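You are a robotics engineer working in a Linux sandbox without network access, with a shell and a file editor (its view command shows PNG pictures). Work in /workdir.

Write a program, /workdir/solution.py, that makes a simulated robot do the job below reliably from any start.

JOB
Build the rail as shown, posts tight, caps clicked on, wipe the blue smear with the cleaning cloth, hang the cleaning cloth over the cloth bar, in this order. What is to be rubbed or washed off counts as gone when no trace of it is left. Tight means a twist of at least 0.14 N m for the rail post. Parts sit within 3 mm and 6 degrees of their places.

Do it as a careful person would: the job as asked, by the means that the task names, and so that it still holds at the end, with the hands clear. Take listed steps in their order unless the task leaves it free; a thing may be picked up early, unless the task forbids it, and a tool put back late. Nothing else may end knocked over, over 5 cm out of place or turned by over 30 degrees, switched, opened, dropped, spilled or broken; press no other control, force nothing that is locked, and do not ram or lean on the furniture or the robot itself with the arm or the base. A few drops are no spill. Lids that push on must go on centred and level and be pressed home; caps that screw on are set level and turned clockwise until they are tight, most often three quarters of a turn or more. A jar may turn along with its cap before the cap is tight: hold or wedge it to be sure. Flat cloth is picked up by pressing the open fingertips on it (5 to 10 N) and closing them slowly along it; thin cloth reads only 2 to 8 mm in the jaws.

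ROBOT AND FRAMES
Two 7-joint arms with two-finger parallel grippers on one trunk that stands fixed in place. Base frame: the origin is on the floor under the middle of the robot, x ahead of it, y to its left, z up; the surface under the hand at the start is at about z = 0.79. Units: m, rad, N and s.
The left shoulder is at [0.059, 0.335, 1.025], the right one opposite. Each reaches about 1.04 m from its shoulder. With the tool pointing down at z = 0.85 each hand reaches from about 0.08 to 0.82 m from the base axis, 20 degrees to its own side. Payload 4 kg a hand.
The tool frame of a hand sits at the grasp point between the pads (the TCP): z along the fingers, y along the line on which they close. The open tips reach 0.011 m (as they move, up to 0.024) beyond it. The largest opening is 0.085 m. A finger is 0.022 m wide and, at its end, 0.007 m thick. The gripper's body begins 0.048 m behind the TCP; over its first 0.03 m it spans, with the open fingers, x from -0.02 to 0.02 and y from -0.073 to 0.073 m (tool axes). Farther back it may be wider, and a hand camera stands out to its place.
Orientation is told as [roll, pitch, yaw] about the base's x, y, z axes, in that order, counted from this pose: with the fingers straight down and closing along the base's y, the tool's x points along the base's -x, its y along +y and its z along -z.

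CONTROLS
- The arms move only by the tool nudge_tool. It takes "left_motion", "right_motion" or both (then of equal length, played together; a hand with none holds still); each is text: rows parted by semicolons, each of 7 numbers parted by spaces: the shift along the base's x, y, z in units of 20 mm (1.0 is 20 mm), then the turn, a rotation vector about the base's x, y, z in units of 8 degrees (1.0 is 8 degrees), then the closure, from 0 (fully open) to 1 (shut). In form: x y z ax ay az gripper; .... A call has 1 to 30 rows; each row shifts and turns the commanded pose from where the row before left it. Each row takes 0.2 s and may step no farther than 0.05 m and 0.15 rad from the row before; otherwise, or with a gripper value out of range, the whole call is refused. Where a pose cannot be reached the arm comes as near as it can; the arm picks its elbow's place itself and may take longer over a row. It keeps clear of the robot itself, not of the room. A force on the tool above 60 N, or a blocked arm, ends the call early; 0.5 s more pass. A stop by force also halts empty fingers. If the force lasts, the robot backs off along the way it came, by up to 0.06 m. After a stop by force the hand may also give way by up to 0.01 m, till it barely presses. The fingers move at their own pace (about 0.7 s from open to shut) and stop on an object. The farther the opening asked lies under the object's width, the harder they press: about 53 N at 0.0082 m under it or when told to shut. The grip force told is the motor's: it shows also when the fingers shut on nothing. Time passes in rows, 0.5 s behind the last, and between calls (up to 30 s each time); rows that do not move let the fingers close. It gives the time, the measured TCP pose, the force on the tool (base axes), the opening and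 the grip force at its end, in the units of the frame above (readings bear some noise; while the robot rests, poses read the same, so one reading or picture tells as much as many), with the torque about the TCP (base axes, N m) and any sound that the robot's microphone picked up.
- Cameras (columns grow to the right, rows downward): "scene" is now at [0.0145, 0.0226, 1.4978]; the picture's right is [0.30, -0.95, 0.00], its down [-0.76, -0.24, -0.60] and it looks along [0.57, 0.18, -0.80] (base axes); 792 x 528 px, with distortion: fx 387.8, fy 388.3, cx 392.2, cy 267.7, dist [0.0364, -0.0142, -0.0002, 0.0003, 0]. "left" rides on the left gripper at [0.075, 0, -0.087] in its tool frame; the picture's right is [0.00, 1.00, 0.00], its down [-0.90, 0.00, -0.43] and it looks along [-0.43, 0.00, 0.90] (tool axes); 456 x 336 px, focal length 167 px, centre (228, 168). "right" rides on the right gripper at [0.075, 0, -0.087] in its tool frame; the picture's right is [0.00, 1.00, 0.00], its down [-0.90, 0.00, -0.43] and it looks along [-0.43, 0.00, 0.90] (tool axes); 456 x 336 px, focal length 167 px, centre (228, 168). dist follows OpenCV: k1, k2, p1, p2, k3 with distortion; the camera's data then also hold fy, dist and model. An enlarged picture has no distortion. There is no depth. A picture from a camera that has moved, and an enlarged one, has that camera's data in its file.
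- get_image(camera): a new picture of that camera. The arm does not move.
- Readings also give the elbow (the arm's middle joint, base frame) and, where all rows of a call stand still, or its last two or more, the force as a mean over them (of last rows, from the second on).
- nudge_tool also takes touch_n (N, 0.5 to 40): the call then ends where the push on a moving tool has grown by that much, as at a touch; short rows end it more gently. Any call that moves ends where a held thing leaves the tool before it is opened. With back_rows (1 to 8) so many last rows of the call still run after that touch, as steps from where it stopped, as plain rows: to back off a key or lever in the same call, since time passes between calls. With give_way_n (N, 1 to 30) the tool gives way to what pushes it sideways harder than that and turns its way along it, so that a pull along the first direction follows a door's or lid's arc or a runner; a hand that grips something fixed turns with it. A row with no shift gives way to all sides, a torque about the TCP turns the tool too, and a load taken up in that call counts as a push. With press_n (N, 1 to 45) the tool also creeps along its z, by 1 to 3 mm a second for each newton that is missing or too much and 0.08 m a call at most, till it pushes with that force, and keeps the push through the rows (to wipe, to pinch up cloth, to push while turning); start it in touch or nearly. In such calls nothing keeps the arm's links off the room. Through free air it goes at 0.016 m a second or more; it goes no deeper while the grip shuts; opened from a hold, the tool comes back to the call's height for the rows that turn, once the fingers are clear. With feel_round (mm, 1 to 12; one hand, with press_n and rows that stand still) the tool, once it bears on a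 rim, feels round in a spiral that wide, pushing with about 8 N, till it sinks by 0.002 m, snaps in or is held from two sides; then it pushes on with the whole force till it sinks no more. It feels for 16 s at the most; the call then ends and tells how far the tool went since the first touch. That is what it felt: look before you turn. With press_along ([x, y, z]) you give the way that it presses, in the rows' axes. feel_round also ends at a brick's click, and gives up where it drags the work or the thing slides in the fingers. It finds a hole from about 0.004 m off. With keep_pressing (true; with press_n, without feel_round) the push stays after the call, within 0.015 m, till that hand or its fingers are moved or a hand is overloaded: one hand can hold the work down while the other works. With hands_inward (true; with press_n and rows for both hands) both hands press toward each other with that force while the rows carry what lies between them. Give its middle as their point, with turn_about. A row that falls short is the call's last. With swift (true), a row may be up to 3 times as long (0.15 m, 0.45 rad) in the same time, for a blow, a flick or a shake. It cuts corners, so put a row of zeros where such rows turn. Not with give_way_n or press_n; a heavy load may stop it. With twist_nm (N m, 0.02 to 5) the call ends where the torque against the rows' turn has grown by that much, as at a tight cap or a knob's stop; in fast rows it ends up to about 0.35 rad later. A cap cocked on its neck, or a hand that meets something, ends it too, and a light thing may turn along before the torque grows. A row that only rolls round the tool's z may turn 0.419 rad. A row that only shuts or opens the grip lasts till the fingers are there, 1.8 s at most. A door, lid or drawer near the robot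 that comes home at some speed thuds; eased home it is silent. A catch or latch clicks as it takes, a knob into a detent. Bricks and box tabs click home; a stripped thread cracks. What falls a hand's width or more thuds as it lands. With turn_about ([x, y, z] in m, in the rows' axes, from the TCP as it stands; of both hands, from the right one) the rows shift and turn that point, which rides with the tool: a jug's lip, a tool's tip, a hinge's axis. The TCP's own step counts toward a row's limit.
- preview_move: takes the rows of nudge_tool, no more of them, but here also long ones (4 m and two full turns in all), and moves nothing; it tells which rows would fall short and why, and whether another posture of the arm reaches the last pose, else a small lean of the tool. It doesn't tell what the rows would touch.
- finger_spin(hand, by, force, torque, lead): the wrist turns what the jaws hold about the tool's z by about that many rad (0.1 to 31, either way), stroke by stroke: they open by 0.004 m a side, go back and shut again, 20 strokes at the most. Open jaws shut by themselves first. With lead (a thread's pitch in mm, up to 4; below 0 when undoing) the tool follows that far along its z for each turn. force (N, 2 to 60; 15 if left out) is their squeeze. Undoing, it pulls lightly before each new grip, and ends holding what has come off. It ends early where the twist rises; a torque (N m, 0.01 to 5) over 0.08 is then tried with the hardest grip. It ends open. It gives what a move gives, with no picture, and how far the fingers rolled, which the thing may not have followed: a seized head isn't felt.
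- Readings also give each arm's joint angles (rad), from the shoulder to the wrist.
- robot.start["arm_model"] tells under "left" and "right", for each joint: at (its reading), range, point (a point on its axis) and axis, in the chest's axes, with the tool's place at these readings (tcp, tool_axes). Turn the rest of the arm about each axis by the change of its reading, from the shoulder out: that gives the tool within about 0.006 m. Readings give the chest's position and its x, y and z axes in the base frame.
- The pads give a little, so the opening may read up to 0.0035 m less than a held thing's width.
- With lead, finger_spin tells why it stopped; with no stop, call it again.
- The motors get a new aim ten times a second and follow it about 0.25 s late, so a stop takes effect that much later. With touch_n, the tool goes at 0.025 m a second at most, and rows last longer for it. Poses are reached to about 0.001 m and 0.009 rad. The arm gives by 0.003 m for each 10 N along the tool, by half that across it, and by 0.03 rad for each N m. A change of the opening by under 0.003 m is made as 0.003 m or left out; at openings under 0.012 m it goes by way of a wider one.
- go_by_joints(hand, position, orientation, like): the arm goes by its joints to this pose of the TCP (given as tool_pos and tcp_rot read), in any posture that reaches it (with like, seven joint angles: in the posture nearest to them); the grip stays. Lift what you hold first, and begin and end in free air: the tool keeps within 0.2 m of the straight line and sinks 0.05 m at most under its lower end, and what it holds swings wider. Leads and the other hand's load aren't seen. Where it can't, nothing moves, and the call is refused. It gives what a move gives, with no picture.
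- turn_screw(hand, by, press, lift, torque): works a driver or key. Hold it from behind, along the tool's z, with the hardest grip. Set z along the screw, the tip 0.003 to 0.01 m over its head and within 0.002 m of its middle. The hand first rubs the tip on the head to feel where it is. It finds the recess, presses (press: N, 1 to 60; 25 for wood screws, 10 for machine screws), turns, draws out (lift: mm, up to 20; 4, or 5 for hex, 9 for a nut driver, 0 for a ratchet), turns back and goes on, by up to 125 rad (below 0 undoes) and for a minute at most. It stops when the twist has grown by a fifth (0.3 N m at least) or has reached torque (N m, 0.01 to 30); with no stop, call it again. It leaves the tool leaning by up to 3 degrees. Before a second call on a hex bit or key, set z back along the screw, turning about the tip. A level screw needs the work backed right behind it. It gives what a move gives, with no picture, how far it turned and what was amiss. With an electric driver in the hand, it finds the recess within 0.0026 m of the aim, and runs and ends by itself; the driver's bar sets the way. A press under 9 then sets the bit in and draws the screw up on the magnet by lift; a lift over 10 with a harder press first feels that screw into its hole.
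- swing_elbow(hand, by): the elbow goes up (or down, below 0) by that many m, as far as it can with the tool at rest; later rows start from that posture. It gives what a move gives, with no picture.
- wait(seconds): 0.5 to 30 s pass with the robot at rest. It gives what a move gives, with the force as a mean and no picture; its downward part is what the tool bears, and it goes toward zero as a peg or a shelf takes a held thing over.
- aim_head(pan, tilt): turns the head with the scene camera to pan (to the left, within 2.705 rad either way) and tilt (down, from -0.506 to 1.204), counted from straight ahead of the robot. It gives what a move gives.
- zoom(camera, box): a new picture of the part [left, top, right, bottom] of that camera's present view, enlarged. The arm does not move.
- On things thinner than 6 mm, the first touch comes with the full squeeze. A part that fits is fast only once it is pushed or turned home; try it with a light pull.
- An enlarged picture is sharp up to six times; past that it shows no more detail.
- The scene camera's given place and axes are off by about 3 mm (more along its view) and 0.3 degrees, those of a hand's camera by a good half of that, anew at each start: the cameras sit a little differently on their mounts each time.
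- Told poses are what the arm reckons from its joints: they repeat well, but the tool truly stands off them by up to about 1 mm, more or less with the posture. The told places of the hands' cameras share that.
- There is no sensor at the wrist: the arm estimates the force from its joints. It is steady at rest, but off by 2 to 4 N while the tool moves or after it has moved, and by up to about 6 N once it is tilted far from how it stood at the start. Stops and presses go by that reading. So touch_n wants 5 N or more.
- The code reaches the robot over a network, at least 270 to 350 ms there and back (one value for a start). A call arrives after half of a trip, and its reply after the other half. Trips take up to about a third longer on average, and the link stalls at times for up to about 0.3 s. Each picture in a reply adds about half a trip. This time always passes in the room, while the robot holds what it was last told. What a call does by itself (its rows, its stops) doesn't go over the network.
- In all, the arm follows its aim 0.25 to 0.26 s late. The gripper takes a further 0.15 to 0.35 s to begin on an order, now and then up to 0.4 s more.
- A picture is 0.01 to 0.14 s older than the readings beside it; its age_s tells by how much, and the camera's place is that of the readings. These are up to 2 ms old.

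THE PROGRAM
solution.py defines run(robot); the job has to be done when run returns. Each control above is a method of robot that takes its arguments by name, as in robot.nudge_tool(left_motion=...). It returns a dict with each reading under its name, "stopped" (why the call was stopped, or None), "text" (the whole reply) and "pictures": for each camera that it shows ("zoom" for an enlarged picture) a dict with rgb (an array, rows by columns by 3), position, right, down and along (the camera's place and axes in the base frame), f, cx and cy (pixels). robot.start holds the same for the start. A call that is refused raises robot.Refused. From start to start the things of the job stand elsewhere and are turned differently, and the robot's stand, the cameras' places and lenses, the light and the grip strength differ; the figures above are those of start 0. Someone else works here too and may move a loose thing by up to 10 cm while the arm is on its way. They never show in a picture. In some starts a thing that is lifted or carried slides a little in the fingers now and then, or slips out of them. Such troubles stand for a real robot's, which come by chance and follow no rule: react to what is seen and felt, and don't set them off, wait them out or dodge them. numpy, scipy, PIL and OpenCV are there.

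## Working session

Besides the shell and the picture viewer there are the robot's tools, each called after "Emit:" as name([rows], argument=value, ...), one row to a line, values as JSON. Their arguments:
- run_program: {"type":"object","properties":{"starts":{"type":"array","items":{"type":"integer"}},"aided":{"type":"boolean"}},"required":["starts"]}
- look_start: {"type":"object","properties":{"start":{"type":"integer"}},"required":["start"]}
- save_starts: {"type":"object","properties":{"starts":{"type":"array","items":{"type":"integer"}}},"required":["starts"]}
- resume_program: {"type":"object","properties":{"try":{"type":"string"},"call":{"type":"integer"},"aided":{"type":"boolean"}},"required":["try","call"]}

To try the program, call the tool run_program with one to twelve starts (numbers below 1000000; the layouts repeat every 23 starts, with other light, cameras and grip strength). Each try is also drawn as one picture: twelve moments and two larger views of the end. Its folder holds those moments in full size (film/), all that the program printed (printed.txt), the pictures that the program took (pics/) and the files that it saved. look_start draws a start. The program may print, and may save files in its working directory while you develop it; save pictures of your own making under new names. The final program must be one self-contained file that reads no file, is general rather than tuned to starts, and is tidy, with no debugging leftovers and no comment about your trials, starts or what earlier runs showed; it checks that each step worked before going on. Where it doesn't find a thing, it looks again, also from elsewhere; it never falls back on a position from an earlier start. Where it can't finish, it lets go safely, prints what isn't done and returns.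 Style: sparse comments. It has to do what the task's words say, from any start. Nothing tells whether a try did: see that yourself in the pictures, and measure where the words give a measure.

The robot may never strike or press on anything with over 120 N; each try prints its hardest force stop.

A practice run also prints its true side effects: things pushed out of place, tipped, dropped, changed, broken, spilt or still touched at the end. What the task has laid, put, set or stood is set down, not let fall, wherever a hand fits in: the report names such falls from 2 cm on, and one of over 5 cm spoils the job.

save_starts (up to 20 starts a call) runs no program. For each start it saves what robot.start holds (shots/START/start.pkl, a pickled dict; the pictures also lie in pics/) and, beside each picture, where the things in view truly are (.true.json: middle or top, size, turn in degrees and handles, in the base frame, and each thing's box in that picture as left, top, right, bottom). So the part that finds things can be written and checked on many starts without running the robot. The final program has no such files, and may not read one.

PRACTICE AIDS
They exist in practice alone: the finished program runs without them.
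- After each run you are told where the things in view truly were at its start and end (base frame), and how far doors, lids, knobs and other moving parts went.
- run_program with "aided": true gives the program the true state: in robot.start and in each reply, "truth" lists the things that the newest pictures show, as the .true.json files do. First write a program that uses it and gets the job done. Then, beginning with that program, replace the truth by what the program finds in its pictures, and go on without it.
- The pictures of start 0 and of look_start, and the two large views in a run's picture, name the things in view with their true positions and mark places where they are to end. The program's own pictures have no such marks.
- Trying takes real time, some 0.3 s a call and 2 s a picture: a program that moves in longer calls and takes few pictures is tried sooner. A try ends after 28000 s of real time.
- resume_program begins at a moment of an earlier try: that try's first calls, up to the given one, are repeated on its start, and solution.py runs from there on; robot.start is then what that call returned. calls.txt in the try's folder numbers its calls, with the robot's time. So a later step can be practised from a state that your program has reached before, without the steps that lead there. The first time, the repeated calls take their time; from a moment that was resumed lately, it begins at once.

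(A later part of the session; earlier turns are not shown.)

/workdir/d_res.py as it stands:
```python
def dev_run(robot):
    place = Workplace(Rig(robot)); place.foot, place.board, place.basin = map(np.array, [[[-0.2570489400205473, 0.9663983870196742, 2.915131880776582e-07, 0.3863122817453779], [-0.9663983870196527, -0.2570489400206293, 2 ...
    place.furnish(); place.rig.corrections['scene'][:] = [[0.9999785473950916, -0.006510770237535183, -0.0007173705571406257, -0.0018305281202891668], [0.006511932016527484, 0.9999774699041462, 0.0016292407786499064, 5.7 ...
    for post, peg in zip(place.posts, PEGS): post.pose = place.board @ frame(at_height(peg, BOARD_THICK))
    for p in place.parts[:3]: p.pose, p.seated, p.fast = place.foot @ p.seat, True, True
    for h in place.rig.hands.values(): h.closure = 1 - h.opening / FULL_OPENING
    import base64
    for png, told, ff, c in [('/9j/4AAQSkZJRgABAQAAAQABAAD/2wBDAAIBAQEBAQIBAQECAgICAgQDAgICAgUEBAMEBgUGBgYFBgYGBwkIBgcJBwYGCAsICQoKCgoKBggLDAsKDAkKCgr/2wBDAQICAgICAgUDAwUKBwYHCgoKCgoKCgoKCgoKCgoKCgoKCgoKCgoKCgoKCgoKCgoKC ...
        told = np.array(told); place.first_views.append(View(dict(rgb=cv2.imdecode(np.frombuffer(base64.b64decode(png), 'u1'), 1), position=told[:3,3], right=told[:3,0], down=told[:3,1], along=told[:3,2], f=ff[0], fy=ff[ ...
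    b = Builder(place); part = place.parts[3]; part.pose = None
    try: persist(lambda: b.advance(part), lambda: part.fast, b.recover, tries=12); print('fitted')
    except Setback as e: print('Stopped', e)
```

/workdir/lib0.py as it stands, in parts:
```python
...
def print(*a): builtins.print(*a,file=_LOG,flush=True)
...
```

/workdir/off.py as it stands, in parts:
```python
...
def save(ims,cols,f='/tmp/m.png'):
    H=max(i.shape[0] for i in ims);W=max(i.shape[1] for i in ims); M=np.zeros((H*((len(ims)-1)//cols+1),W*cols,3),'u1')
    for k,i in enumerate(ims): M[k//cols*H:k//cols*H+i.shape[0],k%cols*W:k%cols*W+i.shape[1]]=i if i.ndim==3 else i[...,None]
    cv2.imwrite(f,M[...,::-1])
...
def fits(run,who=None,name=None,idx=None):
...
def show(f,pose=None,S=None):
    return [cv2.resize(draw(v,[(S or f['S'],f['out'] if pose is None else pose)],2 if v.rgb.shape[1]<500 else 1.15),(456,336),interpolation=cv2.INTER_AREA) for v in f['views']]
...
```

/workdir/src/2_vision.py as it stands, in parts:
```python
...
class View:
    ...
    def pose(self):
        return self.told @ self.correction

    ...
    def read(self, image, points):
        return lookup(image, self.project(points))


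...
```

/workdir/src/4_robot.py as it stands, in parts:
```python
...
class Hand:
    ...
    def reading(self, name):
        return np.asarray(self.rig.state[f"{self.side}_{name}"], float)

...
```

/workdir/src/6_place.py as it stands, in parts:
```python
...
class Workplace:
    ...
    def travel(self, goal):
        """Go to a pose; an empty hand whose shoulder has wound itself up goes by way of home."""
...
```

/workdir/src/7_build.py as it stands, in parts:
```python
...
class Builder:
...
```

```bash
cd /workdir && python3 mkres.py 028_start127 4 > d_res.py && python3 - <<'E'
s=open('/workdir/d_res.py').read()
s=s.replace("    b = Builder(place)","    place.travel(place.hand.pose); print('q', place.hand.reading('joint angles'), place.hand.pose[:3,3])\n    b = Builder(place)")
open('/workdir/d_res.py','w').write(s)
E
./mk dev.py d_res.py
```

```text
1927 solution.py
```

Emit:
resume_program(try="028_start127", call=337)

```text
start 127: the program ran to its end; ended at 813 s after 64 calls; force stops 0; side effects: none; picture: runs/030_start127/film.png
truly, at the start (base frame, m): rail foot middle [0.435, -0.057, 0.804], turned -94.0 degrees; cloth bar middle [0.324, 0.402, 0.814], turned -87.0 degrees; drip tray middle [0.388, 0.406, 0.807], turned -87.0 degrees; rail post middle [0.455, 0.339, 0.899], turned -87.0 degrees; end cap middle [0.47, 0.196, 0.803], turned -134.0 degrees; rail post middle [0.459, 0.27, 0.899], turned -87.0 degrees; cleaning cloth middle [0.764, -0.401, 0.808], its own corners [[0.797, -0.413, 0.801], [0.784, -0.437, 0.812], [0.721, -0.425, 0.81], [0.714, -0.412, 0.798]], 15% lying open; blue smear middle [0.655, -0.385, 0.794], turned -90.0 degrees; parts board middle [0.394, 0.406, 0.801], turned -87.0 degrees
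truly, at the end (base frame, m): rail foot middle [0.434, -0.057, 0.804], turned -94.0 degrees; cloth bar middle [0.434, -0.058, 0.99], turned -94.0 degrees; drip tray middle [0.434, -0.057, 0.807], turned -94.0 degrees; rail post middle [0.447, 0.129, 0.906], turned -107.0 degrees; end cap middle [0.47, 0.196, 0.803], turned -135.0 degrees; rail post middle [0.421, -0.243, 0.906], turned -106.0 degrees; end cap middle [0.421, -0.243, 1.005], turned -95.0 degrees; cleaning cloth middle [0.764, -0.401, 0.808], its own corners [[0.797, -0.413, 0.801], [0.784, -0.437, 0.812], [0.721, -0.425, 0.81], [0.714, -0.412, 0.798]], 15% lying open; blue smear middle [0.655, -0.385, 0.794], turned -90.0 degrees; parts board middle [0.394, 0.406, 0.801], turned -87.0 degrees; sponge middle [0.6, 0.535, 0.806]
truly, parts that move: right mirror door turns from 0 (shut) to 105 (open) degrees: 0 at the start, 0 to 0 on the way, 0 at the end; flip plug turns from 0 (shut) to 90 (open) degrees: 90 at the start, 90 to 90 on the way, 90 at the end; top drawer slides from 0 (shut) to 420 (open) mm: 0 at the start, 0 to 0 on the way, 0 at the end; middle drawer slides from 0 (shut) to 420 (open) mm: 0 at the start, 0 to 0 on the way, 0 at the end; right cupboard door turns from 0 (shut) to 100 (open) degrees: 0 at the start, 0 to 0 on the way, 0 at the end
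q [-0.51   0.442 -0.148  1.957 -0.187  0.784  1.82 ] [0.4346 0.422  0.8722]
fitted
```

```bash
cd /workdir && ./mk dev.py
```

```text
1913 solution.py
```

Emit:
run_program(starts=[234,236,238,239,240,241,245,246,248,249,250,231])

```text
start 234: the program ran to its end; ended at 851 s after 427 calls; force stops 0; side effects: none; picture: runs/031_start234/film.png
truly, at the start (base frame, m): rail foot middle [0.455, 0.046, 0.804], turned 87.0 degrees; cloth bar middle [0.38, 0.51, 0.814], turned -90.0 degrees; drip tray middle [0.441, 0.413, 0.807], turned 87.0 degrees; rail post middle [0.508, 0.44, 0.899], turned -90.0 degrees; end cap middle [0.335, 0.567, 0.798], turned -67.0 degrees; rail post middle [0.508, 0.37, 0.899], turned -90.0 degrees; end cap middle [0.509, 0.624, 0.806], turned 54.0 degrees; cleaning cloth middle [0.814, -0.301, 0.808], its own corners [[0.847, -0.313, 0.801], [0.834, -0.337, 0.812], [0.771, -0.325, 0.81], [0.764, -0.312, 0.798]], 15% lying open; blue smear middle [0.705, -0.285, 0.794], turned -90.0 degrees; parts board middle [0.45, 0.51, 0.801], turned -90.0 degrees
truly, at the end (base frame, m): rail foot middle [0.455, 0.046, 0.804], turned 87.0 degrees; cloth bar middle [0.454, 0.046, 0.99], turned -93.0 degrees; drip tray middle [0.454, 0.046, 0.807], turned 87.0 degrees; rail post middle [0.465, 0.232, 0.906], turned -122.0 degrees; end cap middle [0.465, 0.232, 1.005], turned -85.0 degrees; rail post middle [0.444, -0.14, 0.906], turned -138.0 degrees; end cap middle [0.444, -0.14, 1.005], turned -29.0 degrees; cleaning cloth middle [0.453, 0.04, 0.924], its own corners [[0.452, 0.073, 0.844], [0.445, 0.059, 0.838], [0.433, -0.006, 0.847], [0.47, -0.002, 0.843]], 6% lying open; blue smear middle [0.705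, -0.285, 0.794], turned -90.0 degrees; parts board middle [0.45, 0.51, 0.801], turned -90.0 degrees
truly, parts that move: top drawer slides from 0 (shut) to 420 (open) mm: 0 at the start, 0 to 0 on the way, 0 at the end; middle drawer slides from 0 (shut) to 420 (open) mm: 0 at the start, 0 to 0 on the way, 0 at the end; flip plug turns from 0 (shut) to 90 (open) degrees: 90 at the start, 90 to 90 on the way, 90 at the end; left cupboard door turns from 0 (shut) to 100 (open) degrees: 0 at the start, 0 to 0 on the way, 0 at the end; right cupboard door turns from 0 (shut) to 100 (open) degrees: 0 at the start, 0 to 0 on the way, 0 at the end; tap lever turns from 0 (shut) to 24 (open) degrees: -0 at the start, -0 to -0 on the way, -0 at the end; right mirror door turns from 0 (shut) to 105 (open) degrees: 0 at the start, 0 to 0 on the way, 0 at the end
The rail is built, the smear is wiped off and the cloth hangs over the bar.

start 236: the program ran to its end; ended at 914 s after 454 calls; force stops 0; side effects: none; picture: runs/031_start236/film.png
truly, at the start (base frame, m): rail foot middle [0.436, -0.132, 0.804], turned 68.0 degrees; cloth bar middle [0.38, 0.36, 0.814], turned -90.0 degrees; drip tray middle [0.444, 0.36, 0.807], turned -90.0 degrees; rail post middle [0.508, 0.29, 0.899], turned -90.0 degrees; end cap middle [0.562, 0.406, 0.798], turned -122.0 degrees; rail post middle [0.508, 0.22, 0.899], turned -90.0 degrees; end cap middle [0.488, 0.147, 0.803], turned -7.0 degrees; cleaning cloth middle [0.814, -0.451, 0.808], its own corners [[0.847, -0.463, 0.801], [0.834, -0.487, 0.812], [0.771, -0.475, 0.81], [0.764, -0.461, 0.798]], 15% lying open; blue smear middle [0.705, -0.435, 0.794], turned -90.0 degrees; parts board middle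 [0.45, 0.36, 0.801], turned -90.0 degrees
truly, at the end (base frame, m): rail foot middle [0.436, -0.132, 0.804], turned 68.0 degrees; cloth bar middle [0.436, -0.132, 0.99], turned -112.0 degrees; drip tray middle [0.436, -0.132, 0.807], turned -111.0 degrees; rail post middle [0.505, 0.041, 0.906], turned -111.0 degrees; end cap middle [0.367, -0.305, 1.005], turned -27.0 degrees; rail post middle [0.367, -0.305, 0.906], turned -110.0 degrees; end cap middle [0.505, 0.041, 1.005], turned -68.0 degrees; cleaning cloth middle [0.436, -0.133, 0.925], its own corners [[0.446, -0.096, 0.843], [0.436, -0.112, 0.839], [0.403, -0.173, 0.849], [0.436, -0.175, 0.841]], 6% lying open; blue smear middle [0.705, -0.435, 0.794], turned -90.0 degrees; parts board middle [0.45, 0.36, 0.801], turned -90.0 degrees; sponge middle [0.65, 0.485, 0.806]
truly, parts that move: right mirror door turns from 0 (shut) to 105 (open) degrees: 0 at the start, 0 to 0 on the way, 0 at the end; top drawer slides from 0 (shut) to 420 (open) mm: 0 at the start, 0 to 0 on the way, 0 at the end; middle drawer slides from 0 (shut) to 420 (open) mm: 0 at the start, 0 to 0 on the way, 0 at the end; right cupboard door turns from 0 (shut) to 100 (open) degrees: 0 at the start, 0 to 0 on the way, 0 at the end; flip plug turns from 0 (shut) to 90 (open) degrees: 90 at the start, 90 to 90 on the way, 90 at the end; left cupboard door turns from 0 (shut) to 100 (open) degrees: 0 at the start, 0 to 0 on the way, 0 at the end; tap lever turns from 0 (shut) to 24 (open) degrees: -0 at the start, -0 to -0 on the way, -0 at the end
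The rail is built, the smear is wiped off and the cloth hangs over the bar.

start 238: the program ran to its end; ended at 192 s after 135 calls; force stops 0; side effects: none; picture: runs/031_start238/film.png
truly, at the start (base frame, m): rail foot middle [0.401, -0.042, 0.804], turned -99.0 degrees; cloth bar middle [0.33, 0.41, 0.814], turned -90.0 degrees; drip tray middle [0.394, 0.41, 0.807], turned -90.0 degrees; rail post middle [0.458, 0.34, 0.899], turned -90.0 degrees; end cap middle [0.386, 0.231, 0.806], turned -57.0 degrees; rail post middle [0.458, 0.27, 0.899], turned -90.0 degrees; end cap middle [0.452, 0.498, 0.806], turned 86.0 degrees; cleaning cloth middle [0.764, -0.401, 0.808], its own corners [[0.797, -0.413, 0.801], [0.784, -0.437, 0.812], [0.721, -0.425, 0.81], [0.714, -0.412, 0.798]], 15% lying open; blue smear middle [0.655, -0.385, 0.794], turned -90.0 degrees; parts board middle [0.4, 0.41, 0.801], turned -90.0 degrees
truly, at the end (base frame, m): rail foot middle [0.401, -0.042, 0.804], turned -99.0 degrees; cloth bar middle [0.334, 0.41, 0.814], turned -90.0 degrees; drip tray middle [0.378, 0.331, 0.814], turned -86.0 degrees; rail post middle [0.458, 0.34, 0.899], turned -90.0 degrees; end cap middle [0.426, 0.229, 0.806], turned -61.0 degrees; rail post middle [0.458, 0.27, 0.899], turned -90.0 degrees; end cap middle [0.452, 0.498, 0.806], turned 86.0 degrees; cleaning cloth middle [0.764, -0.401, 0.808], its own corners [[0.797, -0.413, 0.801], [0.784, -0.437, 0.812], [0.721, -0.425, 0.81], [0.714, -0.412, 0.798]], 15% lying open; blue smear middle [0.655, -0.385, 0.794], turned -90.0 degrees; parts board middle [0.4, 0.41, 0.801], turned -90.0 degrees; right mirror door middle [0.867, -0.27, 1.499], turned to 0.0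 degrees (shut 0.0, open 105.0); sponge middle [0.6, 0.535, 0.806]
truly, parts that move: right mirror door turns from 0 (shut) to 105 (open) degrees: 0 at the start, 0 to 0 on the way, 0 at the end; top drawer slides from 0 (shut) to 420 (open) mm: 0 at the start, 0 to 0 on the way, 0 at the end
Stopped: no hand can get a grip on the drip tray. Not done: build the rail, wipe the blue smear, hang the cleaning cloth over the bar.

start 239: the program ran to its end; ended at 1010 s after 490 calls; force stops 0; side effects: none; picture: runs/031_start239/film.png
truly, at the start (base frame, m): rail foot middle [0.389, -0.057, 0.804], turned -94.0 degrees; cloth bar middle [0.33, 0.41, 0.814], turned -90.0 degrees; drip tray middle [0.394, 0.41, 0.807], turned -90.0 degrees; rail post middle [0.458, 0.34, 0.899], turned -90.0 degrees; end cap middle [0.452, 0.561, 0.806], turned 96.0 degrees; rail post middle [0.458, 0.27, 0.899], turned -90.0 degrees; end cap middle [0.514, 0.475, 0.798], turned -31.0 degrees; cleaning cloth middle [0.764, -0.401, 0.808], its own corners [[0.797, -0.413, 0.801], [0.784, -0.437, 0.812], [0.721, -0.425, 0.81], [0.714, -0.412, 0.798]], 15% lying open; blue smear middle [0.655, -0.385, 0.794], turned -90.0 degrees; parts board middle [0.4, 0.41, 0.801], turned -90.0 degrees
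truly, at the end (base frame, m): rail foot middle [0.389, -0.057, 0.804], turned -94.0 degrees; cloth bar middle [0.389, -0.057, 0.99], turned -94.0 degrees; drip tray middle [0.389, -0.057, 0.807], turned -94.0 degrees; rail post middle [0.401, 0.129, 0.906], turned -120.0 degrees; end cap middle [0.376, -0.242, 1.005], turned 129.0 degrees; rail post middle [0.376, -0.242, 0.906], turned -137.0 degrees; end cap middle [0.401, 0.129, 1.005], turned -62.0 degrees; cleaning cloth middle [0.388, -0.063, 0.925], its own corners [[0.386, -0.02, 0.841], [0.385, -0.051, 0.841], [0.373, -0.118, 0.855], [0.403, -0.095, 0.836]], 6% lying open; blue smear middle [0.655, -0.385, 0.794], turned -90.0 degrees; parts board middle [0.4, 0.41, 0.801], turned -90.0 degrees; sponge middle [0.6, 0.535, 0.806]
truly, parts that move: top drawer slides from 0 (shut) to 420 (open) mm: 0 at the start, 0 to 0 on the way, 0 at the end; middle drawer slides from 0 (shut) to 420 (open) mm: 0 at the start, 0 to 0 on the way, 0 at the end; right cupboard door turns from 0 (shut) to 100 (open) degrees: 0 at the start, 0 to 0 on the way, 0 at the end; flip plug turns from 0 (shut) to 90 (open) degrees: 90 at the start, 90 to 90 on the way, 90 at the end; left cupboard door turns from 0 (shut) to 100 (open) degrees: 0 at the start, 0 to 0 on the way, 0 at the end; tap lever turns from 0 (shut) to 24 (open) degrees: -0 at the start, -0 to -0 on the way, -0 at the end
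The rail is built, the smear is wiped off and the cloth hangs over the bar.

start 240: the program ran to its end; ended at 901 s after 444 calls; force stops 0; side effects: none; picture: runs/031_start240/film.png
truly, at the start (base frame, m): rail foot middle [0.434, -0.122, 0.804], turned 89.0 degrees; cloth bar middle [0.369, 0.356, 0.814], turned -89.0 degrees; drip tray middle [0.433, 0.358, 0.807], turned -89.0 degrees; rail post middle [0.499, 0.289, 0.899], turned -89.0 degrees; end cap middle [0.548, 0.397, 0.798], turned 17.0 degrees; rail post middle [0.5, 0.219, 0.899], turned -89.0 degrees; end cap middle [0.544, 0.504, 0.798], turned -70.0 degrees; cleaning cloth middle [0.814, -0.451, 0.808], its own corners [[0.847, -0.463, 0.801], [0.834, -0.487, 0.812], [0.771, -0.475, 0.81], [0.764, -0.462, 0.798]], 15% lying open; blue smear middle [0.705, -0.435, 0.794], turned -90.0 degrees; parts board middle [0.439, 0.358, 0.801], turned -89.0 degrees; sponge middle [0.65, 0.485, 0.806]
truly, at the end (base frame, m): rail foot middle [0.434, -0.122, 0.804], turned 89.0 degrees; cloth bar middle [0.434, -0.123, 0.99], turned -91.0 degrees; drip tray middle [0.434, -0.122, 0.807], turned -91.0 degrees; rail post middle [0.438, 0.064, 0.906], turned -115.0 degrees; end cap middle [0.43, -0.308, 1.005], turned -177.0 degrees; rail post middle [0.43, -0.308, 0.906], turned -103.0 degrees; end cap middle [0.438, 0.063, 1.005], turned -32.0 degrees; cleaning cloth middle [0.434, -0.119, 0.925], its own corners [[0.431, -0.083, 0.844], [0.427, -0.101, 0.838], [0.42, -0.167, 0.847], [0.451, -0.157, 0.842]], 6% lying open; parts board middle [0.439, 0.358, 0.801], turned -89.0 degrees; sponge middle [0.65, 0.485, 0.806]
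truly, parts that move: right mirror door turns from 0 (shut) to 105 (open) degrees: 0 at the start, 0 to 0 on the way, 0 at the end; top drawer slides from 0 (shut) to 420 (open) mm: 0 at the start, 0 to 0 on the way, 0 at the end; middle drawer slides from 0 (shut) to 420 (open) mm: 0 at the start, 0 to 0 on the way, 0 at the end; right cupboard door turns from 0 (shut) to 100 (open) degrees: 0 at the start, 0 to 0 on the way, 0 at the end; flip plug turns from 0 (shut) to 90 (open) degrees: 90 at the start, 90 to 90 on the way, 90 at the end; tap lever turns from 0 (shut) to 24 (open) degrees: -0 at the start, -0 to -0 on the way, -0 at the end
The rail is built, the smear is wiped off and the cloth hangs over the bar.

start 241: the program ran to its end; ended at 1041 s after 503 calls; force stops 0; side effects: none; picture: runs/031_start241/film.png
truly, at the start (base frame, m): rail foot middle [0.41, -0.157, 0.804], turned -79.0 degrees; cloth bar middle [0.317, 0.315, 0.814], turned -91.0 degrees; drip tray middle [0.381, 0.314, 0.807], turned -91.0 degrees; rail post middle [0.445, 0.243, 0.899], turned -91.0 degrees; end cap middle [0.492, 0.417, 0.803], turned -1.0 degrees; rail post middle [0.444, 0.173, 0.899], turned -91.0 degrees; end cap middle [0.452, 0.07, 0.798], turned -132.0 degrees; cleaning cloth middle [0.764, -0.501, 0.808], its own corners [[0.797, -0.513, 0.801], [0.784, -0.537, 0.812], [0.721, -0.525, 0.81], [0.714, -0.512, 0.798]], 15% lying open; blue smear middle [0.655, -0.485, 0.794], turned -90.0 degrees; parts board middle [0.387, 0.314, 0.801], turned -91.0 degrees
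truly, at the end (base frame, m): rail foot middle [0.41, -0.157, 0.804], turned -79.0 degrees; cloth bar middle [0.41, -0.158, 0.99], turned -79.0 degrees; drip tray middle [0.411, -0.158, 0.807], turned -79.0 degrees; rail post middle [0.374, 0.025, 0.906], turned -123.0 degrees; end cap middle [0.374, 0.025, 1.005], turned -34.0 degrees; rail post middle [0.446, -0.34, 0.906], turned -77.0 degrees; end cap middle [0.446, -0.34, 1.005], turned -179.0 degrees; cleaning cloth middle [0.413, -0.172, 0.925], its own corners [[0.401, -0.139, 0.847], [0.398, -0.158, 0.835], [0.408, -0.225, 0.846], [0.438, -0.206, 0.845]], 6% lying open; blue smear middle [0.655, -0.485, 0.794], turned -90.0 degrees; parts board middle [0.387, 0.314, 0.801], turned -91.0 degrees; sponge middle [0.6, 0.435, 0.806]
truly, parts that move: right mirror door turns from 0 (shut) to 105 (open) degrees: 0 at the start, 0 to 0 on the way, 0 at the end; top drawer slides from 0 (shut) to 420 (open) mm: 0 at the start, 0 to 0 on the way, 0 at the end; flip plug turns from 0 (shut) to 90 (open) degrees: 90 at the start, 90 to 90 on the way, 90 at the end; right cupboard door turns from 0 (shut) to 100 (open) degrees: 0 at the start, 0 to 0 on the way, 0 at the end; middle drawer slides from 0 (shut) to 420 (open) mm: 0 at the start, 0 to 0 on the way, 0 at the end; left cupboard door turns from 0 (shut) to 100 (open) degrees: 0 at the start, 0 to 0 on the way, 0 at the end; tap lever turns from 0 (shut) to 24 (open) degrees: -0 at the start, -0 to -0 on the way, -0 at the end
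The rail is built, the smear is wiped off and the cloth hangs over the bar.

start 245: the program ran to its end; ended at 879 s after 439 calls; force stops 0; side effects: none; picture: runs/031_start245/film.png
truly, at the start (base frame, m): rail foot middle [0.34, -0.017, 0.804], turned 67.0 degrees; cloth bar middle [0.275, 0.455, 0.814], turned -89.0 degrees; drip tray middle [0.339, 0.457, 0.807], turned -89.0 degrees; rail post middle [0.404, 0.388, 0.899], turned -89.0 degrees; end cap middle [0.42, 0.452, 0.806], turned -120.0 degrees; rail post middle [0.406, 0.318, 0.899], turned -89.0 degrees; end cap middle [0.452, 0.28, 0.803], turned 128.0 degrees; cleaning cloth middle [0.714, -0.351, 0.808], its own corners [[0.747, -0.363, 0.801], [0.734, -0.387, 0.812], [0.671, -0.375, 0.81], [0.664, -0.362, 0.798]], 15% lying open; blue smear middle [0.605, -0.335, 0.794], turned -90.0 degrees; parts board middle [0.345, 0.457, 0.801], turned -89.0 degrees
truly, at the end (base frame, m): rail foot middle [0.34, -0.017, 0.804], turned 67.0 degrees; cloth bar middle [0.341, -0.017, 0.99], turned -113.0 degrees; drip tray middle [0.34, -0.017, 0.807], turned -113.0 degrees; rail post middle [0.413, 0.154, 0.906], turned -126.0 degrees; end cap middle [0.268, -0.188, 1.005], turned 163.0 degrees; rail post middle [0.268, -0.188, 0.906], turned -156.0 degrees; end cap middle [0.413, 0.154, 1.005], turned 45.0 degrees; cleaning cloth middle [0.335, -0.032, 0.925], its own corners [[0.347, 0.006, 0.849], [0.331, -0.015, 0.834], [0.3, -0.07, 0.846], [0.333, -0.075, 0.844]], 6% lying open; blue smear middle [0.605, -0.335, 0.794], turned -90.0 degrees; parts board middle [0.345, 0.457, 0.801], turned -89.0 degrees; sponge middle [0.55, 0.585, 0.806]
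truly, parts that move: top drawer slides from 0 (shut) to 420 (open) mm: 0 at the start, 0 to 0 on the way, 0 at the end; middle drawer slides from 0 (shut) to 420 (open) mm: 0 at the start, 0 to 0 on the way, 0 at the end; right cupboard door turns from 0 (shut) to 100 (open) degrees: 0 at the start, 0 to 0 on the way, 0 at the end; flip plug turns from 0 (shut) to 90 (open) degrees: 90 at the start, 90 to 90 on the way, 90 at the end; left cupboard door turns from 0 (shut) to 100 (open) degrees: 0 at the start, 0 to 0 on the way, 0 at the end; tap lever turns from 0 (shut) to 24 (open) degrees: -0 at the start, -0 to -0 on the way, -0 at the end
The rail is built, the smear is wiped off and the cloth hangs over the bar.

start 246: the program ran to its end; ended at 896 s after 454 calls; force stops 0; side effects: none; picture: runs/031_start246/film.png
truly, at the start (base frame, m): rail foot middle [0.499, -0.003, 0.804], turned -104.0 degrees; cloth bar middle [0.411, 0.456, 0.814], turned -89.0 degrees; drip tray middle [0.475, 0.457, 0.807], turned -89.0 degrees; rail post middle [0.54, 0.389, 0.899], turned -89.0 degrees; end cap middle [0.56, 0.246, 0.803], turned 57.0 degrees; rail post middle [0.542, 0.319, 0.899], turned -89.0 degrees; end cap middle [0.559, 0.598, 0.806], turned -141.0 degrees; cleaning cloth middle [0.864, -0.351, 0.808], its own corners [[0.897, -0.363, 0.801], [0.884, -0.387, 0.812], [0.821, -0.375, 0.81], [0.814, -0.362, 0.798]], 15% lying open; blue smear middle [0.755, -0.335, 0.794], turned -90.0 degrees; parts board middle [0.481, 0.457, 0.801], turned -89.0 degrees
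truly, at the end (base frame, m): rail foot middle [0.499, -0.003, 0.804], turned -104.0 degrees; cloth bar middle [0.499, -0.003, 0.99], turned -104.0 degrees; drip tray middle [0.499, -0.004, 0.807], turned -103.0 degrees; rail post middle [0.543, 0.178, 0.906], turned -102.0 degrees; end cap middle [0.543, 0.178, 1.005], turned 44.0 degrees; rail post middle [0.455, -0.184, 0.906], turned -133.0 degrees; end cap middle [0.455, -0.184, 1.005], turned 138.0 degrees; cleaning cloth middle [0.497, -0.012, 0.925], its own corners [[0.501, 0.026, 0.842], [0.494, 0.005, 0.84], [0.472, -0.058, 0.852], [0.505, -0.051, 0.839]], 6% lying open; blue smear middle [0.755, -0.335, 0.794], turned -90.0 degrees; parts board middle [0.481, 0.457, 0.801], turned -89.0 degrees
truly, parts that move: top drawer slides from 0 (shut) to 420 (open) mm: 0 at the start, 0 to 0 on the way, 0 at the end; middle drawer slides from 0 (shut) to 420 (open) mm: 0 at the start, 0 to 0 on the way, 0 at the end; flip plug turns from 0 (shut) to 90 (open) degrees: 90 at the start, 90 to 90 on the way, 90 at the end; right cupboard door turns from 0 (shut) to 100 (open) degrees: 0 at the start, 0 to 0 on the way, 0 at the end; left cupboard door turns from 0 (shut) to 100 (open) degrees: 0 at the start, 0 to 0 on the way, 0 at the end; tap lever turns from 0 (shut) to 24 (open) degrees: -0 at the start, -0 to -0 on the way, -0 at the end; right mirror door turns from 0 (shut) to 105 (open) degrees: 0 at the start, 0 to 0 on the way, 0 at the end
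The rail is built, the smear is wiped off and the cloth hangs over the bar.

start 248: the program ran to its end; ended at 919 s after 469 calls; force stops 0; side effects: none; picture: runs/031_start248/film.png
truly, at the start (base frame, m): rail foot middle [0.454, -0.054, 0.804], turned 91.0 degrees; cloth bar middle [0.38, 0.41, 0.814], turned -90.0 degrees; drip tray middle [0.444, 0.41, 0.807], turned -90.0 degrees; rail post middle [0.508, 0.34, 0.899], turned -90.0 degrees; end cap middle [0.562, 0.526, 0.802], turned 78.0 degrees; rail post middle [0.508, 0.27, 0.899], turned -90.0 degrees; end cap middle [0.532, 0.382, 0.806], turned -124.0 degrees; cleaning cloth middle [0.814, -0.401, 0.808], its own corners [[0.847, -0.413, 0.801], [0.834, -0.437, 0.812], [0.771, -0.425, 0.81], [0.764, -0.412, 0.798]], 15% lying open; blue smear middle [0.705, -0.385, 0.794], turned -90.0 degrees; parts board middle [0.45, 0.41, 0.801], turned -90.0 degrees; sponge middle [0.65, 0.535, 0.806]
truly, at the end (base frame, m): rail foot middle [0.454, -0.054, 0.804], turned 91.0 degrees; cloth bar middle [0.453, -0.053, 0.99], turned -89.0 degrees; drip tray middle [0.453, -0.054, 0.807], turned -89.0 degrees; rail post middle [0.45, 0.132, 0.906], turned -118.0 degrees; end cap middle [0.45, 0.132, 1.005], turned 153.0 degrees; rail post middle [0.457, -0.24, 0.906], turned -103.0 degrees; end cap middle [0.457, -0.24, 1.005], turned -126.0 degrees; cleaning cloth middle [0.453, -0.058, 0.924], its own corners [[0.45, -0.026, 0.847], [0.443, -0.036, 0.834], [0.439, -0.102, 0.839], [0.472, -0.103, 0.849]], 6% lying open; blue smear middle [0.705, -0.385, 0.794], turned -90.0 degrees; parts board middle [0.45, 0.41, 0.801], turned -90.0 degrees
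truly, parts that move: right mirror door turns from 0 (shut) to 105 (open) degrees: 0 at the start, 0 to 0 on the way, 0 at the end; top drawer slides from 0 (shut) to 420 (open) mm: 0 at the start, 0 to 0 on the way, 0 at the end; middle drawer slides from 0 (shut) to 420 (open) mm: 0 at the start, 0 to 0 on the way, 0 at the end; flip plug turns from 0 (shut) to 90 (open) degrees: 90 at the start, 90 to 90 on the way, 90 at the end; right cupboard door turns from 0 (shut) to 100 (open) degrees: 0 at the start, 0 to 0 on the way, 0 at the end; tap lever turns from 0 (shut) to 24 (open) degrees: -0 at the start, -0 to -0 on the way, -0 at the end
The rail is built, the smear is wiped off and the cloth hangs over the bar.

start 249: the program ran to its end; ended at 917 s after 458 calls; force stops 0; side effects: none; picture: runs/031_start249/film.png
truly, at the start (base frame, m): rail foot middle [0.419, -0.016, 0.804], turned 84.0 degrees; cloth bar middle [0.319, 0.46, 0.814], turned -88.0 degrees; drip tray middle [0.383, 0.461, 0.807], turned -88.0 degrees; rail post middle [0.449, 0.393, 0.899], turned -88.0 degrees; end cap middle [0.499, 0.462, 0.798], turned 164.0 degrees; rail post middle [0.451, 0.323, 0.899], turned -88.0 degrees; end cap middle [0.454, 0.616, 0.806], turned 133.0 degrees; cleaning cloth middle [0.764, -0.351, 0.808], its own corners [[0.797, -0.363, 0.801], [0.784, -0.387, 0.812], [0.721, -0.375, 0.81], [0.714, -0.362, 0.798]], 15% lying open; blue smear middle [0.655, -0.335, 0.794], turned -90.0 degrees; parts board middle [0.389, 0.462, 0.801], turned -88.0 degrees; sponge middle [0.6, 0.585, 0.806]
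truly, at the end (base frame, m): rail foot middle [0.419, -0.016, 0.804], turned 84.0 degrees; cloth bar middle [0.419, -0.017, 0.99], turned -96.0 degrees; drip tray middle [0.419, -0.016, 0.807], turned -96.0 degrees; rail post middle [0.438, 0.169, 0.906], turned -124.0 degrees; end cap middle [0.438, 0.169, 1.005], turned 90.0 degrees; rail post middle [0.399, -0.201, 0.906], turned -111.0 degrees; end cap middle [0.399, -0.201, 1.005], turned 113.0 degrees; cleaning cloth middle [0.417, -0.031, 0.925], its own corners [[0.416, 0.002, 0.844], [0.412, -0.012, 0.837], [0.399, -0.081, 0.848], [0.43, -0.071, 0.842]], 6% lying open; parts board middle [0.389, 0.462, 0.801], turned -88.0 degrees
truly, parts that move: right mirror door turns from 0 (shut) to 105 (open) degrees: 0 at the start, 0 to 0 on the way, 0 at the end; top drawer slides from 0 (shut) to 420 (open) mm: 0 at the start, 0 to 0 on the way, 0 at the end; flip plug turns from 0 (shut) to 90 (open) degrees: 90 at the start, 90 to 90 on the way, 90 at the end; right cupboard door turns from 0 (shut) to 100 (open) degrees: 0 at the start, 0 to 0 on the way, 0 at the end; middle drawer slides from 0 (shut) to 420 (open) mm: 0 at the start, 0 to 0 on the way, 0 at the end; left cupboard door turns from 0 (shut) to 100 (open) degrees: 0 at the start, 0 to 0 on the way, 0 at the end; tap lever turns from 0 (shut) to 24 (open) degrees: -0 at the start, -0 to -0 on the way, -0 at the end
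The rail is built, the smear is wiped off and the cloth hangs over the bar.

start 250: the program ran to its end; ended at 938 s after 474 calls; force stops 0; side effects: none; picture: runs/031_start250/film.png
truly, at the start (base frame, m): rail foot middle [0.477, -0.075, 0.804], turned -87.0 degrees; cloth bar middle [0.38, 0.41, 0.814], turned -90.0 degrees; drip tray middle [0.444, 0.41, 0.807], turned -90.0 degrees; rail post middle [0.508, 0.34, 0.899], turned -90.0 degrees; end cap middle [0.561, 0.374, 0.798], turned -88.0 degrees; rail post middle [0.508, 0.27, 0.899], turned -90.0 degrees; end cap middle [0.542, 0.478, 0.806], turned -54.0 degrees; cleaning cloth middle [0.814, -0.401, 0.808], its own corners [[0.847, -0.413, 0.801], [0.834, -0.437, 0.812], [0.771, -0.425, 0.81], [0.764, -0.412, 0.798]], 15% lying open; blue smear middle [0.705, -0.385, 0.794], turned -90.0 degrees; parts board middle [0.45, 0.41, 0.801], turned -90.0 degrees
truly, at the end (base frame, m): rail foot middle [0.477, -0.075, 0.804], turned -87.0 degrees; cloth bar middle [0.476, -0.076, 0.99], turned -87.0 degrees; drip tray middle [0.477, -0.074, 0.807], turned -87.0 degrees; rail post middle [0.466, 0.11, 0.906], turned -114.0 degrees; end cap middle [0.466, 0.11, 1.005], turned -124.0 degrees; rail post middle [0.488, -0.261, 0.906], turned -144.0 degrees; end cap middle [0.488, -0.261, 1.005], turned -176.0 degrees; cleaning cloth middle [0.477, -0.092, 0.925], its own corners [[0.471, -0.06, 0.844], [0.467, -0.073, 0.837], [0.462, -0.139, 0.847], [0.496, -0.132, 0.844]], 6% lying open; blue smear middle [0.705, -0.385, 0.794], turned -90.0 degrees; parts board middle [0.45, 0.41, 0.801], turned -90.0 degrees
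truly, parts that move: right mirror door turns from 0 (shut) to 105 (open) degrees: 0 at the start, 0 to 0 on the way, 0 at the end; top drawer slides from 0 (shut) to 420 (open) mm: 0 at the start, 0 to 0 on the way, 0 at the end; middle drawer slides from 0 (shut) to 420 (open) mm: 0 at the start, 0 to 0 on the way, 0 at the end; left cupboard door turns from 0 (shut) to 100 (open) degrees: 0 at the start, 0 to 0 on the way, 0 at the end; flip plug turns from 0 (shut) to 90 (open) degrees: 90 at the start, 90 to 90 on the way, 90 at the end; right cupboard door turns from 0 (shut) to 100 (open) degrees: 0 at the start, 0 to 0 on the way, 0 at the end; tap lever turns from 0 (shut) to 24 (open) degrees: -0 at the start, -0 to -0 on the way, -0 at the end
The rail is built, the smear is wiped off and the cloth hangs over the bar.

start 231: the program ran to its end; ended at 961 s after 484 calls; force stops 0; side effects: none; picture: runs/031_start231/film.png
truly, at the start (base frame, m): rail foot middle [0.402, -0.063, 0.804], turned 94.0 degrees; cloth bar middle [0.321, 0.407, 0.814], turned -89.0 degrees; drip tray middle [0.385, 0.408, 0.807], turned -89.0 degrees; rail post middle [0.451, 0.34, 0.899], turned -89.0 degrees; end cap middle [0.497, 0.553, 0.802], turned -94.0 degrees; rail post middle [0.452, 0.27, 0.899], turned -89.0 degrees; end cap middle [0.494, 0.426, 0.803], turned -96.0 degrees; cleaning cloth middle [0.764, -0.401, 0.808], its own corners [[0.797, -0.413, 0.801], [0.784, -0.437, 0.812], [0.721, -0.425, 0.81], [0.714, -0.412, 0.798]], 15% lying open; blue smear middle [0.655, -0.385, 0.794], turned -90.0 degrees; parts board middle [0.391, 0.409, 0.801], turned -89.0 degrees
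truly, at the end (base frame, m): rail foot middle [0.401, -0.064, 0.804], turned 94.0 degrees; cloth bar middle [0.401, -0.064, 0.99], turned -86.0 degrees; drip tray middle [0.402, -0.064, 0.807], turned -86.0 degrees; rail post middle [0.389, 0.122, 0.906], turned -113.0 degrees; end cap middle [0.389, 0.122, 1.005], turned -119.0 degrees; rail post middle [0.413, -0.249, 0.906], turned -100.0 degrees; end cap middle [0.413, -0.249, 1.005], turned -96.0 degrees; cleaning cloth middle [0.401, -0.071, 0.925], its own corners [[0.395, -0.034, 0.846], [0.392, -0.055, 0.836], [0.391, -0.124, 0.847], [0.42, -0.108, 0.843]], 6% lying open; blue smear middle [0.655, -0.385, 0.794], turned -90.0 degrees; parts board middle [0.391, 0.409, 0.801], turned -89.0 degrees; sponge middle [0.6, 0.535, 0.806]
truly, parts that move: right mirror door turns from 0 (shut) to 105 (open) degrees: 0 at the start, 0 to 0 on the way, 0 at the end; top drawer slides from 0 (shut) to 420 (open) mm: 0 at the start, 0 to 0 on the way, 0 at the end; flip plug turns from 0 (shut) to 90 (open) degrees: 90 at the start, 90 to 90 on the way, 90 at the end; right cupboard door turns from 0 (shut) to 100 (open) degrees: 0 at the start, 0 to 0 on the way, 0 at the end; middle drawer slides from 0 (shut) to 420 (open) mm: 0 at the start, 0 to 0 on the way, 0 at the end; shower door slides from 0 (shut) to 680 (open) mm: 465 at the start, 465 to 465 on the way, 465 at the end; tap lever turns from 0 (shut) to 24 (open) degrees: -0 at the start, -0 to -0 on the way, -0 at the end
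The rail is built, the smear is wiped off and the cloth hangs over the bar.
```

```bash
cd /workdir && ./sb 031 8 | tr '\n' '|' | sed 's/|== runs\//\n/g'; echo; grep -n "pick drip" runs/031_start238/log.txt | head -3; n=$(grep -n "pick drip" runs/031_start238/log.txt | head -1 | cut -d: -f1); ./lg 031_start238 $n $((n+42)) 150
```

```text
== runs/031_start231|[327  the end cap is not where it was
031_start234
031_start236
031_start238|[88  the drip tray has slipped|[104  no hand can get a grip on the drip tray x5
031_start239|[323  ! heard: thud|[323  the end cap has slipped
031_start240
031_start241
031_start245
031_start246
031_start248
031_start249|[318  ! heard: thud|[318  the end cap has slipped
031_start250|[17  the rail foot is not to be seen|[99  the drip tray has slipped|
57:[78 112s] pick drip tray
62:[84 120s]  fit#12 pick drip tray v4 (394.2 410.0 797.2 yaw -90.0 tilt 0.6) d=[ 0.2  0.2 -0.1] q=0.55
84:[104 150s] pick drip tray
[78 112s] pick drip tray
[78 112s]  plan_grip left drip tray w0.054 (394.0 409.9 797.3 yaw -90.0 tilt 0.6)
[78 112s]   -> (394.2 409.9 825.8 yaw 90.0 tilt 180.0)
[79 115s]  ~ nudge l (274.0 616.9 1090.8 yaw 6.7 tilt 179.7) w0.0706 g0.1 
[80 120s]  ~ nudge l (393.4 410.7 876.9 yaw 90.4 tilt 179.8) w0.0706 g0.1  (x1)
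[84 120s]  fit#12 pick drip tray v4 (394.2 410.0 797.2 yaw -90.0 tilt 0.6) d=[ 0.2  0.2 -0.1] q=0.55
[85 126s]  ~ nudge l (394.6 410.1 825.3 yaw 89.9 tilt 179.9) w0.0706 g0.0 {'touch_n': 9.0}
[87 129s]  ~ nudge l (394.1 410.6 861.1 yaw 89.9 tilt 179.7) w0.0538 g21.0  (x2)
[87 129s] insert drip tray (401.6 -41.7 826.4 yaw 81.0 tilt 179.8)
[88 132s]  ~ nudge l (355.5 267.6 878.8 yaw 87.1 tilt 179.8) w0.0499 g0.0 
[88 132s]  ! stopped in row 10 (left hand): the held thing left the tool
[88 132s]  SETBACK the drip tray has slipped
[88 132s] recover
[89 135s]  ~ wait r (478.8 -320.1 1553.6 yaw 1.9 tilt 105.8) w0.0850 g0.1 {'seconds': 2}
[90 136s]  ~ nudge l (355.5 267.5 878.8 yaw 87.1 tilt 179.8) w0.0659 g0.0 
[91 138s]  ~ nudge l (355.3 268.1 919.1 yaw 87.1 tilt 179.7) w0.0659 g0.0  (x1)
[91 138s] locate drip tray
[92 142s]  ~ nudge l (399.4 410.1 1099.9 yaw 12.4 tilt 179.9) w0.0659 g0.1 
[96 142s]  fit#13 track_board parts board v4 (400.0 409.7 790.0 yaw -90.0 tilt 0.0) d=[ 0.2 -0.2  0. ] q=0.64
[96 142s]  candidates drip tray [. . . .]
[96 142s]   -> [(379.2 331.2 798.0 yaw -86.8 tilt 0.0) (395.2 -40.8 798.0 yaw -98.9 tilt 0.0) (385.2 -270.8 798.0 yaw -0.5 tilt 0.0) (385.2 173.2 798.
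[96 142s]  inspect drip tray (379.2 331.2 798.0 yaw -86.8 tilt 0.0)
[99 147s]   ~ nudge l (379.6 410.2 1089.6 yaw 13.4 tilt 179.6) w0.0659 g0.0 
[102 150s]   ~ nudge l (379.4 171.1 1090.7 yaw 18.9 tilt 179.7) w0.0659 g0.2  (x1)
[104 150s]   fit#15 recognise drip tray v6 (375.6 330.5 804.7 yaw -85.8 tilt 15.5) q=0.55
[104 150s]   -> True
[104 150s] pick drip tray
[104 150s]  plan_grip left drip tray w0.054 (375.6 330.5 804.7 yaw -85.8 tilt 15.5)
[104 150s]  plan_grip right drip tray w0.054 (375.6 330.5 804.7 yaw -85.8 tilt 15.5)
[104 150s]  SETBACK no hand can get a grip on the drip tray
[104 150s] recover
[105 154s]  ~ nudge l (379.0 171.6 1090.5 yaw 18.8 tilt 179.7) w0.0819 g0.1 
[106 155s]  ~ nudge l (379.0 171.6 1090.4 yaw 18.9 tilt 179.7) w0.0819 g0.1  (x1)
[106 155s] locate drip tray
[106 155s]  inspect drip tray (375.6 330.5 804.7 yaw -85.8 tilt 15.5)
[109 158s]   ~ nudge l (377.6 330.1 1090.3 yaw -0.9 tilt 179.9) w0.0819 g0.1 
[112 162s]   ~ nudge l (258.6 539.7 1090.2 yaw 45.7 tilt 179.5) w0.0819 g0.1  (x1)
[114 162s]   fit#16 recognise drip tray v6 (375.7 330.3 804.7 yaw -85.8 tilt 15.6) q=0.53
[114 162s]   -> True
[114 162s] pick drip tray
[114 162s]  plan_grip left drip tray w0.054 (375.7 330.3 804.7 yaw -85.8 tilt 15.6)
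[114 162s]  plan_grip right drip tray w0.054 (375.7 330.3 804.7 yaw -85.8 tilt 15.6)
```

```bash
cd /workdir && cat off.py; n=$(grep -n "pick drip" runs/031_start250/log.txt | head -1 | cut -d: -f1); ./lg 031_start250 $n $((n+42)) 130 | grep -v "~ nudge" | head -24; ls runs/031_start238/pics | tail -8
```

```text
import pickle,glob,time
for f in sorted(glob.glob('/workdir/src/[1-9]*.py')): exec(compile(open(f).read(),f,'exec'))
np.set_printoptions(precision=4,suppress=True,linewidth=170)
def load(s):
    D,st=pickle.load(open(f'/workdir/runs/014_start{s}/data.pkl','rb'))
    cor={'left':np.eye(4),'scene':np.eye(4)}; V={}
    for tag,cam,q,state in D: V.setdefault(tag,[]).append(View(q,cor[cam],robot_solids(state,'left')+robot_solids(state,'right')))
    T={}
    for t in st['truth']:
        if 'yaw' in t:
            c=np.array(t['centre'])
            if t['name'] not in('cloth bar','end cap'): c[2]=t['foot_top_z'][0]
            T.setdefault(t['name'],[]).append(frame(c,turn(np.radians(t['yaw'])*Z)))
    return V,T,cor
def draw(view,items,k=1):
    im=cv2.resize((255*(view.rgb/255)**0.7).astype('u1'),None,fx=k,fy=k,interpolation=cv2.INTER_CUBIC)
    for shape,pose in items:
        for u,v in (view.project(outline(shape,pose,view)[0])+0.5)*k: cv2.circle(im,(int(u),int(v)),0 if k==1 else 1,(255,0,0),-1)
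    return im
def save(ims,cols,f='/tmp/m.png'):
    H=max(i.shape[0] for i in ims);W=max(i.shape[1] for i in ims); M=np.zeros((H*((len(ims)-1)//cols+1),W*cols,3),'u1')
    for k,i in enumerate(ims): M[k//cols*H:k//cols*H+i.shape[0],k%cols*W:k%cols*W+i.shape[1]]=i if i.ndim==3 else i[...,None]
    cv2.imwrite(f,M[...,::-1])
def ps(p): return f"{np.round(p[:3,3]*1000,1)} yaw {np.degrees(heading(p[:3,0])):.2f} tilt {np.degrees(angle_between(p[:3,2],Z)):.1f}"
def fits(run,who=None,name=None,idx=None):
    VS,FS=pickle.load(open(f'/workdir/runs/{run}/fits.pkl','rb'))
    for i,f in enumerate(FS):
        if (who and f['who'] not in who) or (name and f['shape'] not in name) or (idx is not None and i not in idx): continue
        vs=[]
        for n,cor in f['views']:
            png,told,ff,c,bl=VS[n]
            vs.append(View(dict(rgb=cv2.imdecode(png,1),position=told[:3,3],right=told[:3,0],down=told[:3,1],along=told[:3,2],f=ff[0],fy=ff[1],cx=c[0]+.5,cy=c[1]+.5),cor,[Solid(*b) for b in bl]))
        g=dict(f,i=i,run=run,views=vs,blockers=[Solid(*b) for b in f['blockers']])
        S={s.name:s for s in (FOOT,TRAY,POST,BAR,CAP,BOARD,CAP_HOLE)}[f['shape']]
        if S is FOOT:
            for x in (STUD_X,-STUD_X)[:(f['nsolids']-3)//2]: S=S.joined(POST,frame((x,0,FOOT_THICK)))
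        g['S']=S; yield g
def show(f,pose=None,S=None):
    return [cv2.resize(draw(v,[(S or f['S'],f['out'] if pose is None else pose)],2 if v.rgb.shape[1]<500 else 1.15),(456,336),interpolation=cv2.INTER_AREA) for v in f['views']]
import json
def pic(path):
    j=json.load(open(path.replace('.png','.json'))); j['rgb']=cv2.imread(path)[...,::-1].copy()
    return View(j,np.eye(4),[])
def jet(a): return cv2.applyColorMap((255*a.clip(0,1)).astype('u1'),cv2.COLORMAP_JET)[...,::-1]
def truths(s):
    t=json.load(open(f'/workdir/shots/{s%23}/pics/000_scene.true.json')); return t if isinstance(t,list) else t.get('things',t)
class FakeRig:
    def __init__(s):
        s.state={}; s.hands={k:Hand(s,k) for k in SHOULDER}
def offplace(s,built=4):
    T=truths(s); d={k['name']:k for k in T}; p=Workplace(FakeRig())
    p.basin=frame(at_height(np.array(d['blue smear']['centre'])+(0.106,0.243,0),COUNTER))
    y=np.radians(d['rail foot']['yaw']); y=y-np.pi if y>0 else y
    p.foot=frame(at_height(d['rail foot']['centre'],COUNTER),turn(y*Z))
    t=d.get('parts board') or d['drip tray']; R=turn(np.radians(t['yaw'])*Z); p.board=frame(at_height(t['centre']+R@(0,0.006*(t['name']=='drip tray'),0),COUNTER),R)
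    p.furnish()
    for k,q in enumerate(p.parts):
        if k<built: q.pose,q.seated,q.fast=p.foot@q.seat,True,True
    return p,Builder(p)
def set_hand(h,pose,opening):
    s=h.rig.state; s[h.side+'_tool_pos']=pose[:3,3]; s[h.side+'_tcp_rot']=Rotation.from_matrix(pose[:3,:3]@TOOL_DOWN).as_euler('xyz'); s[h.side+'_width']=opening
    s[h.side+'_joint angles']=[0]*6+[posture(h.side,pose)[3]*(-1 if h.side=='left' else 1)]
def fill(p,s):
    T=truths(s)
    p.parts[0].pose=p.parts[0].pose if p.parts[0].fast else p.board@frame((0,-0.006,BOARD_THICK))
    for post,peg in zip(p.posts,PEGS):
        if not post.fast: post.pose=p.board@frame(at_height(peg,BOARD_THICK))
    if not p.bar.fast: p.bar.pose=p.board@frame((0,-0.07,0.024))
    for q,t in zip(p.parts[4:],[t for t in T if t['name']=='end cap']):
        if not q.fast: q.pose=frame(t['centre'])
[88 128s] pick drip tray
[88 128s]  plan_grip left drip tray w0.054 (443.7 409.8 797.6 yaw -90.0 tilt 0.6)
[88 128s]   -> (443.9 409.8 826.1 yaw 90.0 tilt 180.0)
[94 136s]  fit#15 pick drip tray v4 (443.5 409.8 797.4 yaw -90.0 tilt 0.6) d=[-0.3  0.  -0.2] q=0.54
[98 147s] insert drip tray (476.6 -75.0 826.8 yaw 93.5 tilt 179.2)
[99 151s]  ! stopped in row 17 (left hand): the held thing left the tool
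[99 151s]  SETBACK the drip tray has slipped
[99 151s] recover
[100 154s]  ~ wait r (479.1 -321.0 1555.5 yaw 1.8 tilt 105.6) w0.0850 g0.1 {'seconds': 2}
[102 158s] locate drip tray
[107 162s]  fit#16 track_board parts board v4 (449.7 409.8 790.0 yaw -90.0 tilt 0.0) d=[-0.1  0.   0. ] q=0.60
[107 162s]  candidates drip tray [. . . .]
[107 162s]   -> [(433.2 89.2 798.0 yaw -85.1 tilt 0.0) (433.2 -270.8 798.0 yaw -180.0 tilt 0.0) (433.2 -250.8 798.0 yaw -178.3 til
[107 162s]  inspect drip tray (433.2 89.2 798.0 yaw -85.1 tilt 0.0)
[115 172s]   fit#18 recognise drip tray v6 (433.1 90.4 803.5 yaw -85.3 tilt 0.4) q=0.61
[115 172s]   -> True
[115 172s] pick drip tray
[115 172s]  plan_grip left drip tray w0.054 (433.1 90.4 803.5 yaw -85.3 tilt 0.4)
[115 172s]   -> (435.7 60.5 831.9 yaw -85.3 tilt 180.0)
[121 179s]  fit#19 pick drip tray v4 (433.1 90.4 803.4 yaw -85.3 tilt 0.4) d=[ 0.  -0.1 -0. ] q=0.60
[124 189s] insert drip tray (478.6 -105.1 827.5 yaw -86.5 tilt 179.6)
[130 191s]  fit#20 measured rail foot v3 (476.8 -74.9 790.0 yaw -86.6 tilt 0.0) d=[-0.1  0.3  0. ] q=0.55
153_zoom.json
153_zoom.png
154_zoom.json
154_zoom.png
156_zoom.json
156_zoom.png
157_zoom.json
157_zoom.png
```

```bash
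cd /workdir && cat > t1.py <<'E'
exec(open('/workdir/off.py').read())
f=list(fits('031_start238',idx=[16]))[0]
ims=show(f); save([ims[k] for k in (0,1,2,3)],2)
E
python3 t1.py
```

```text
(no output)
```

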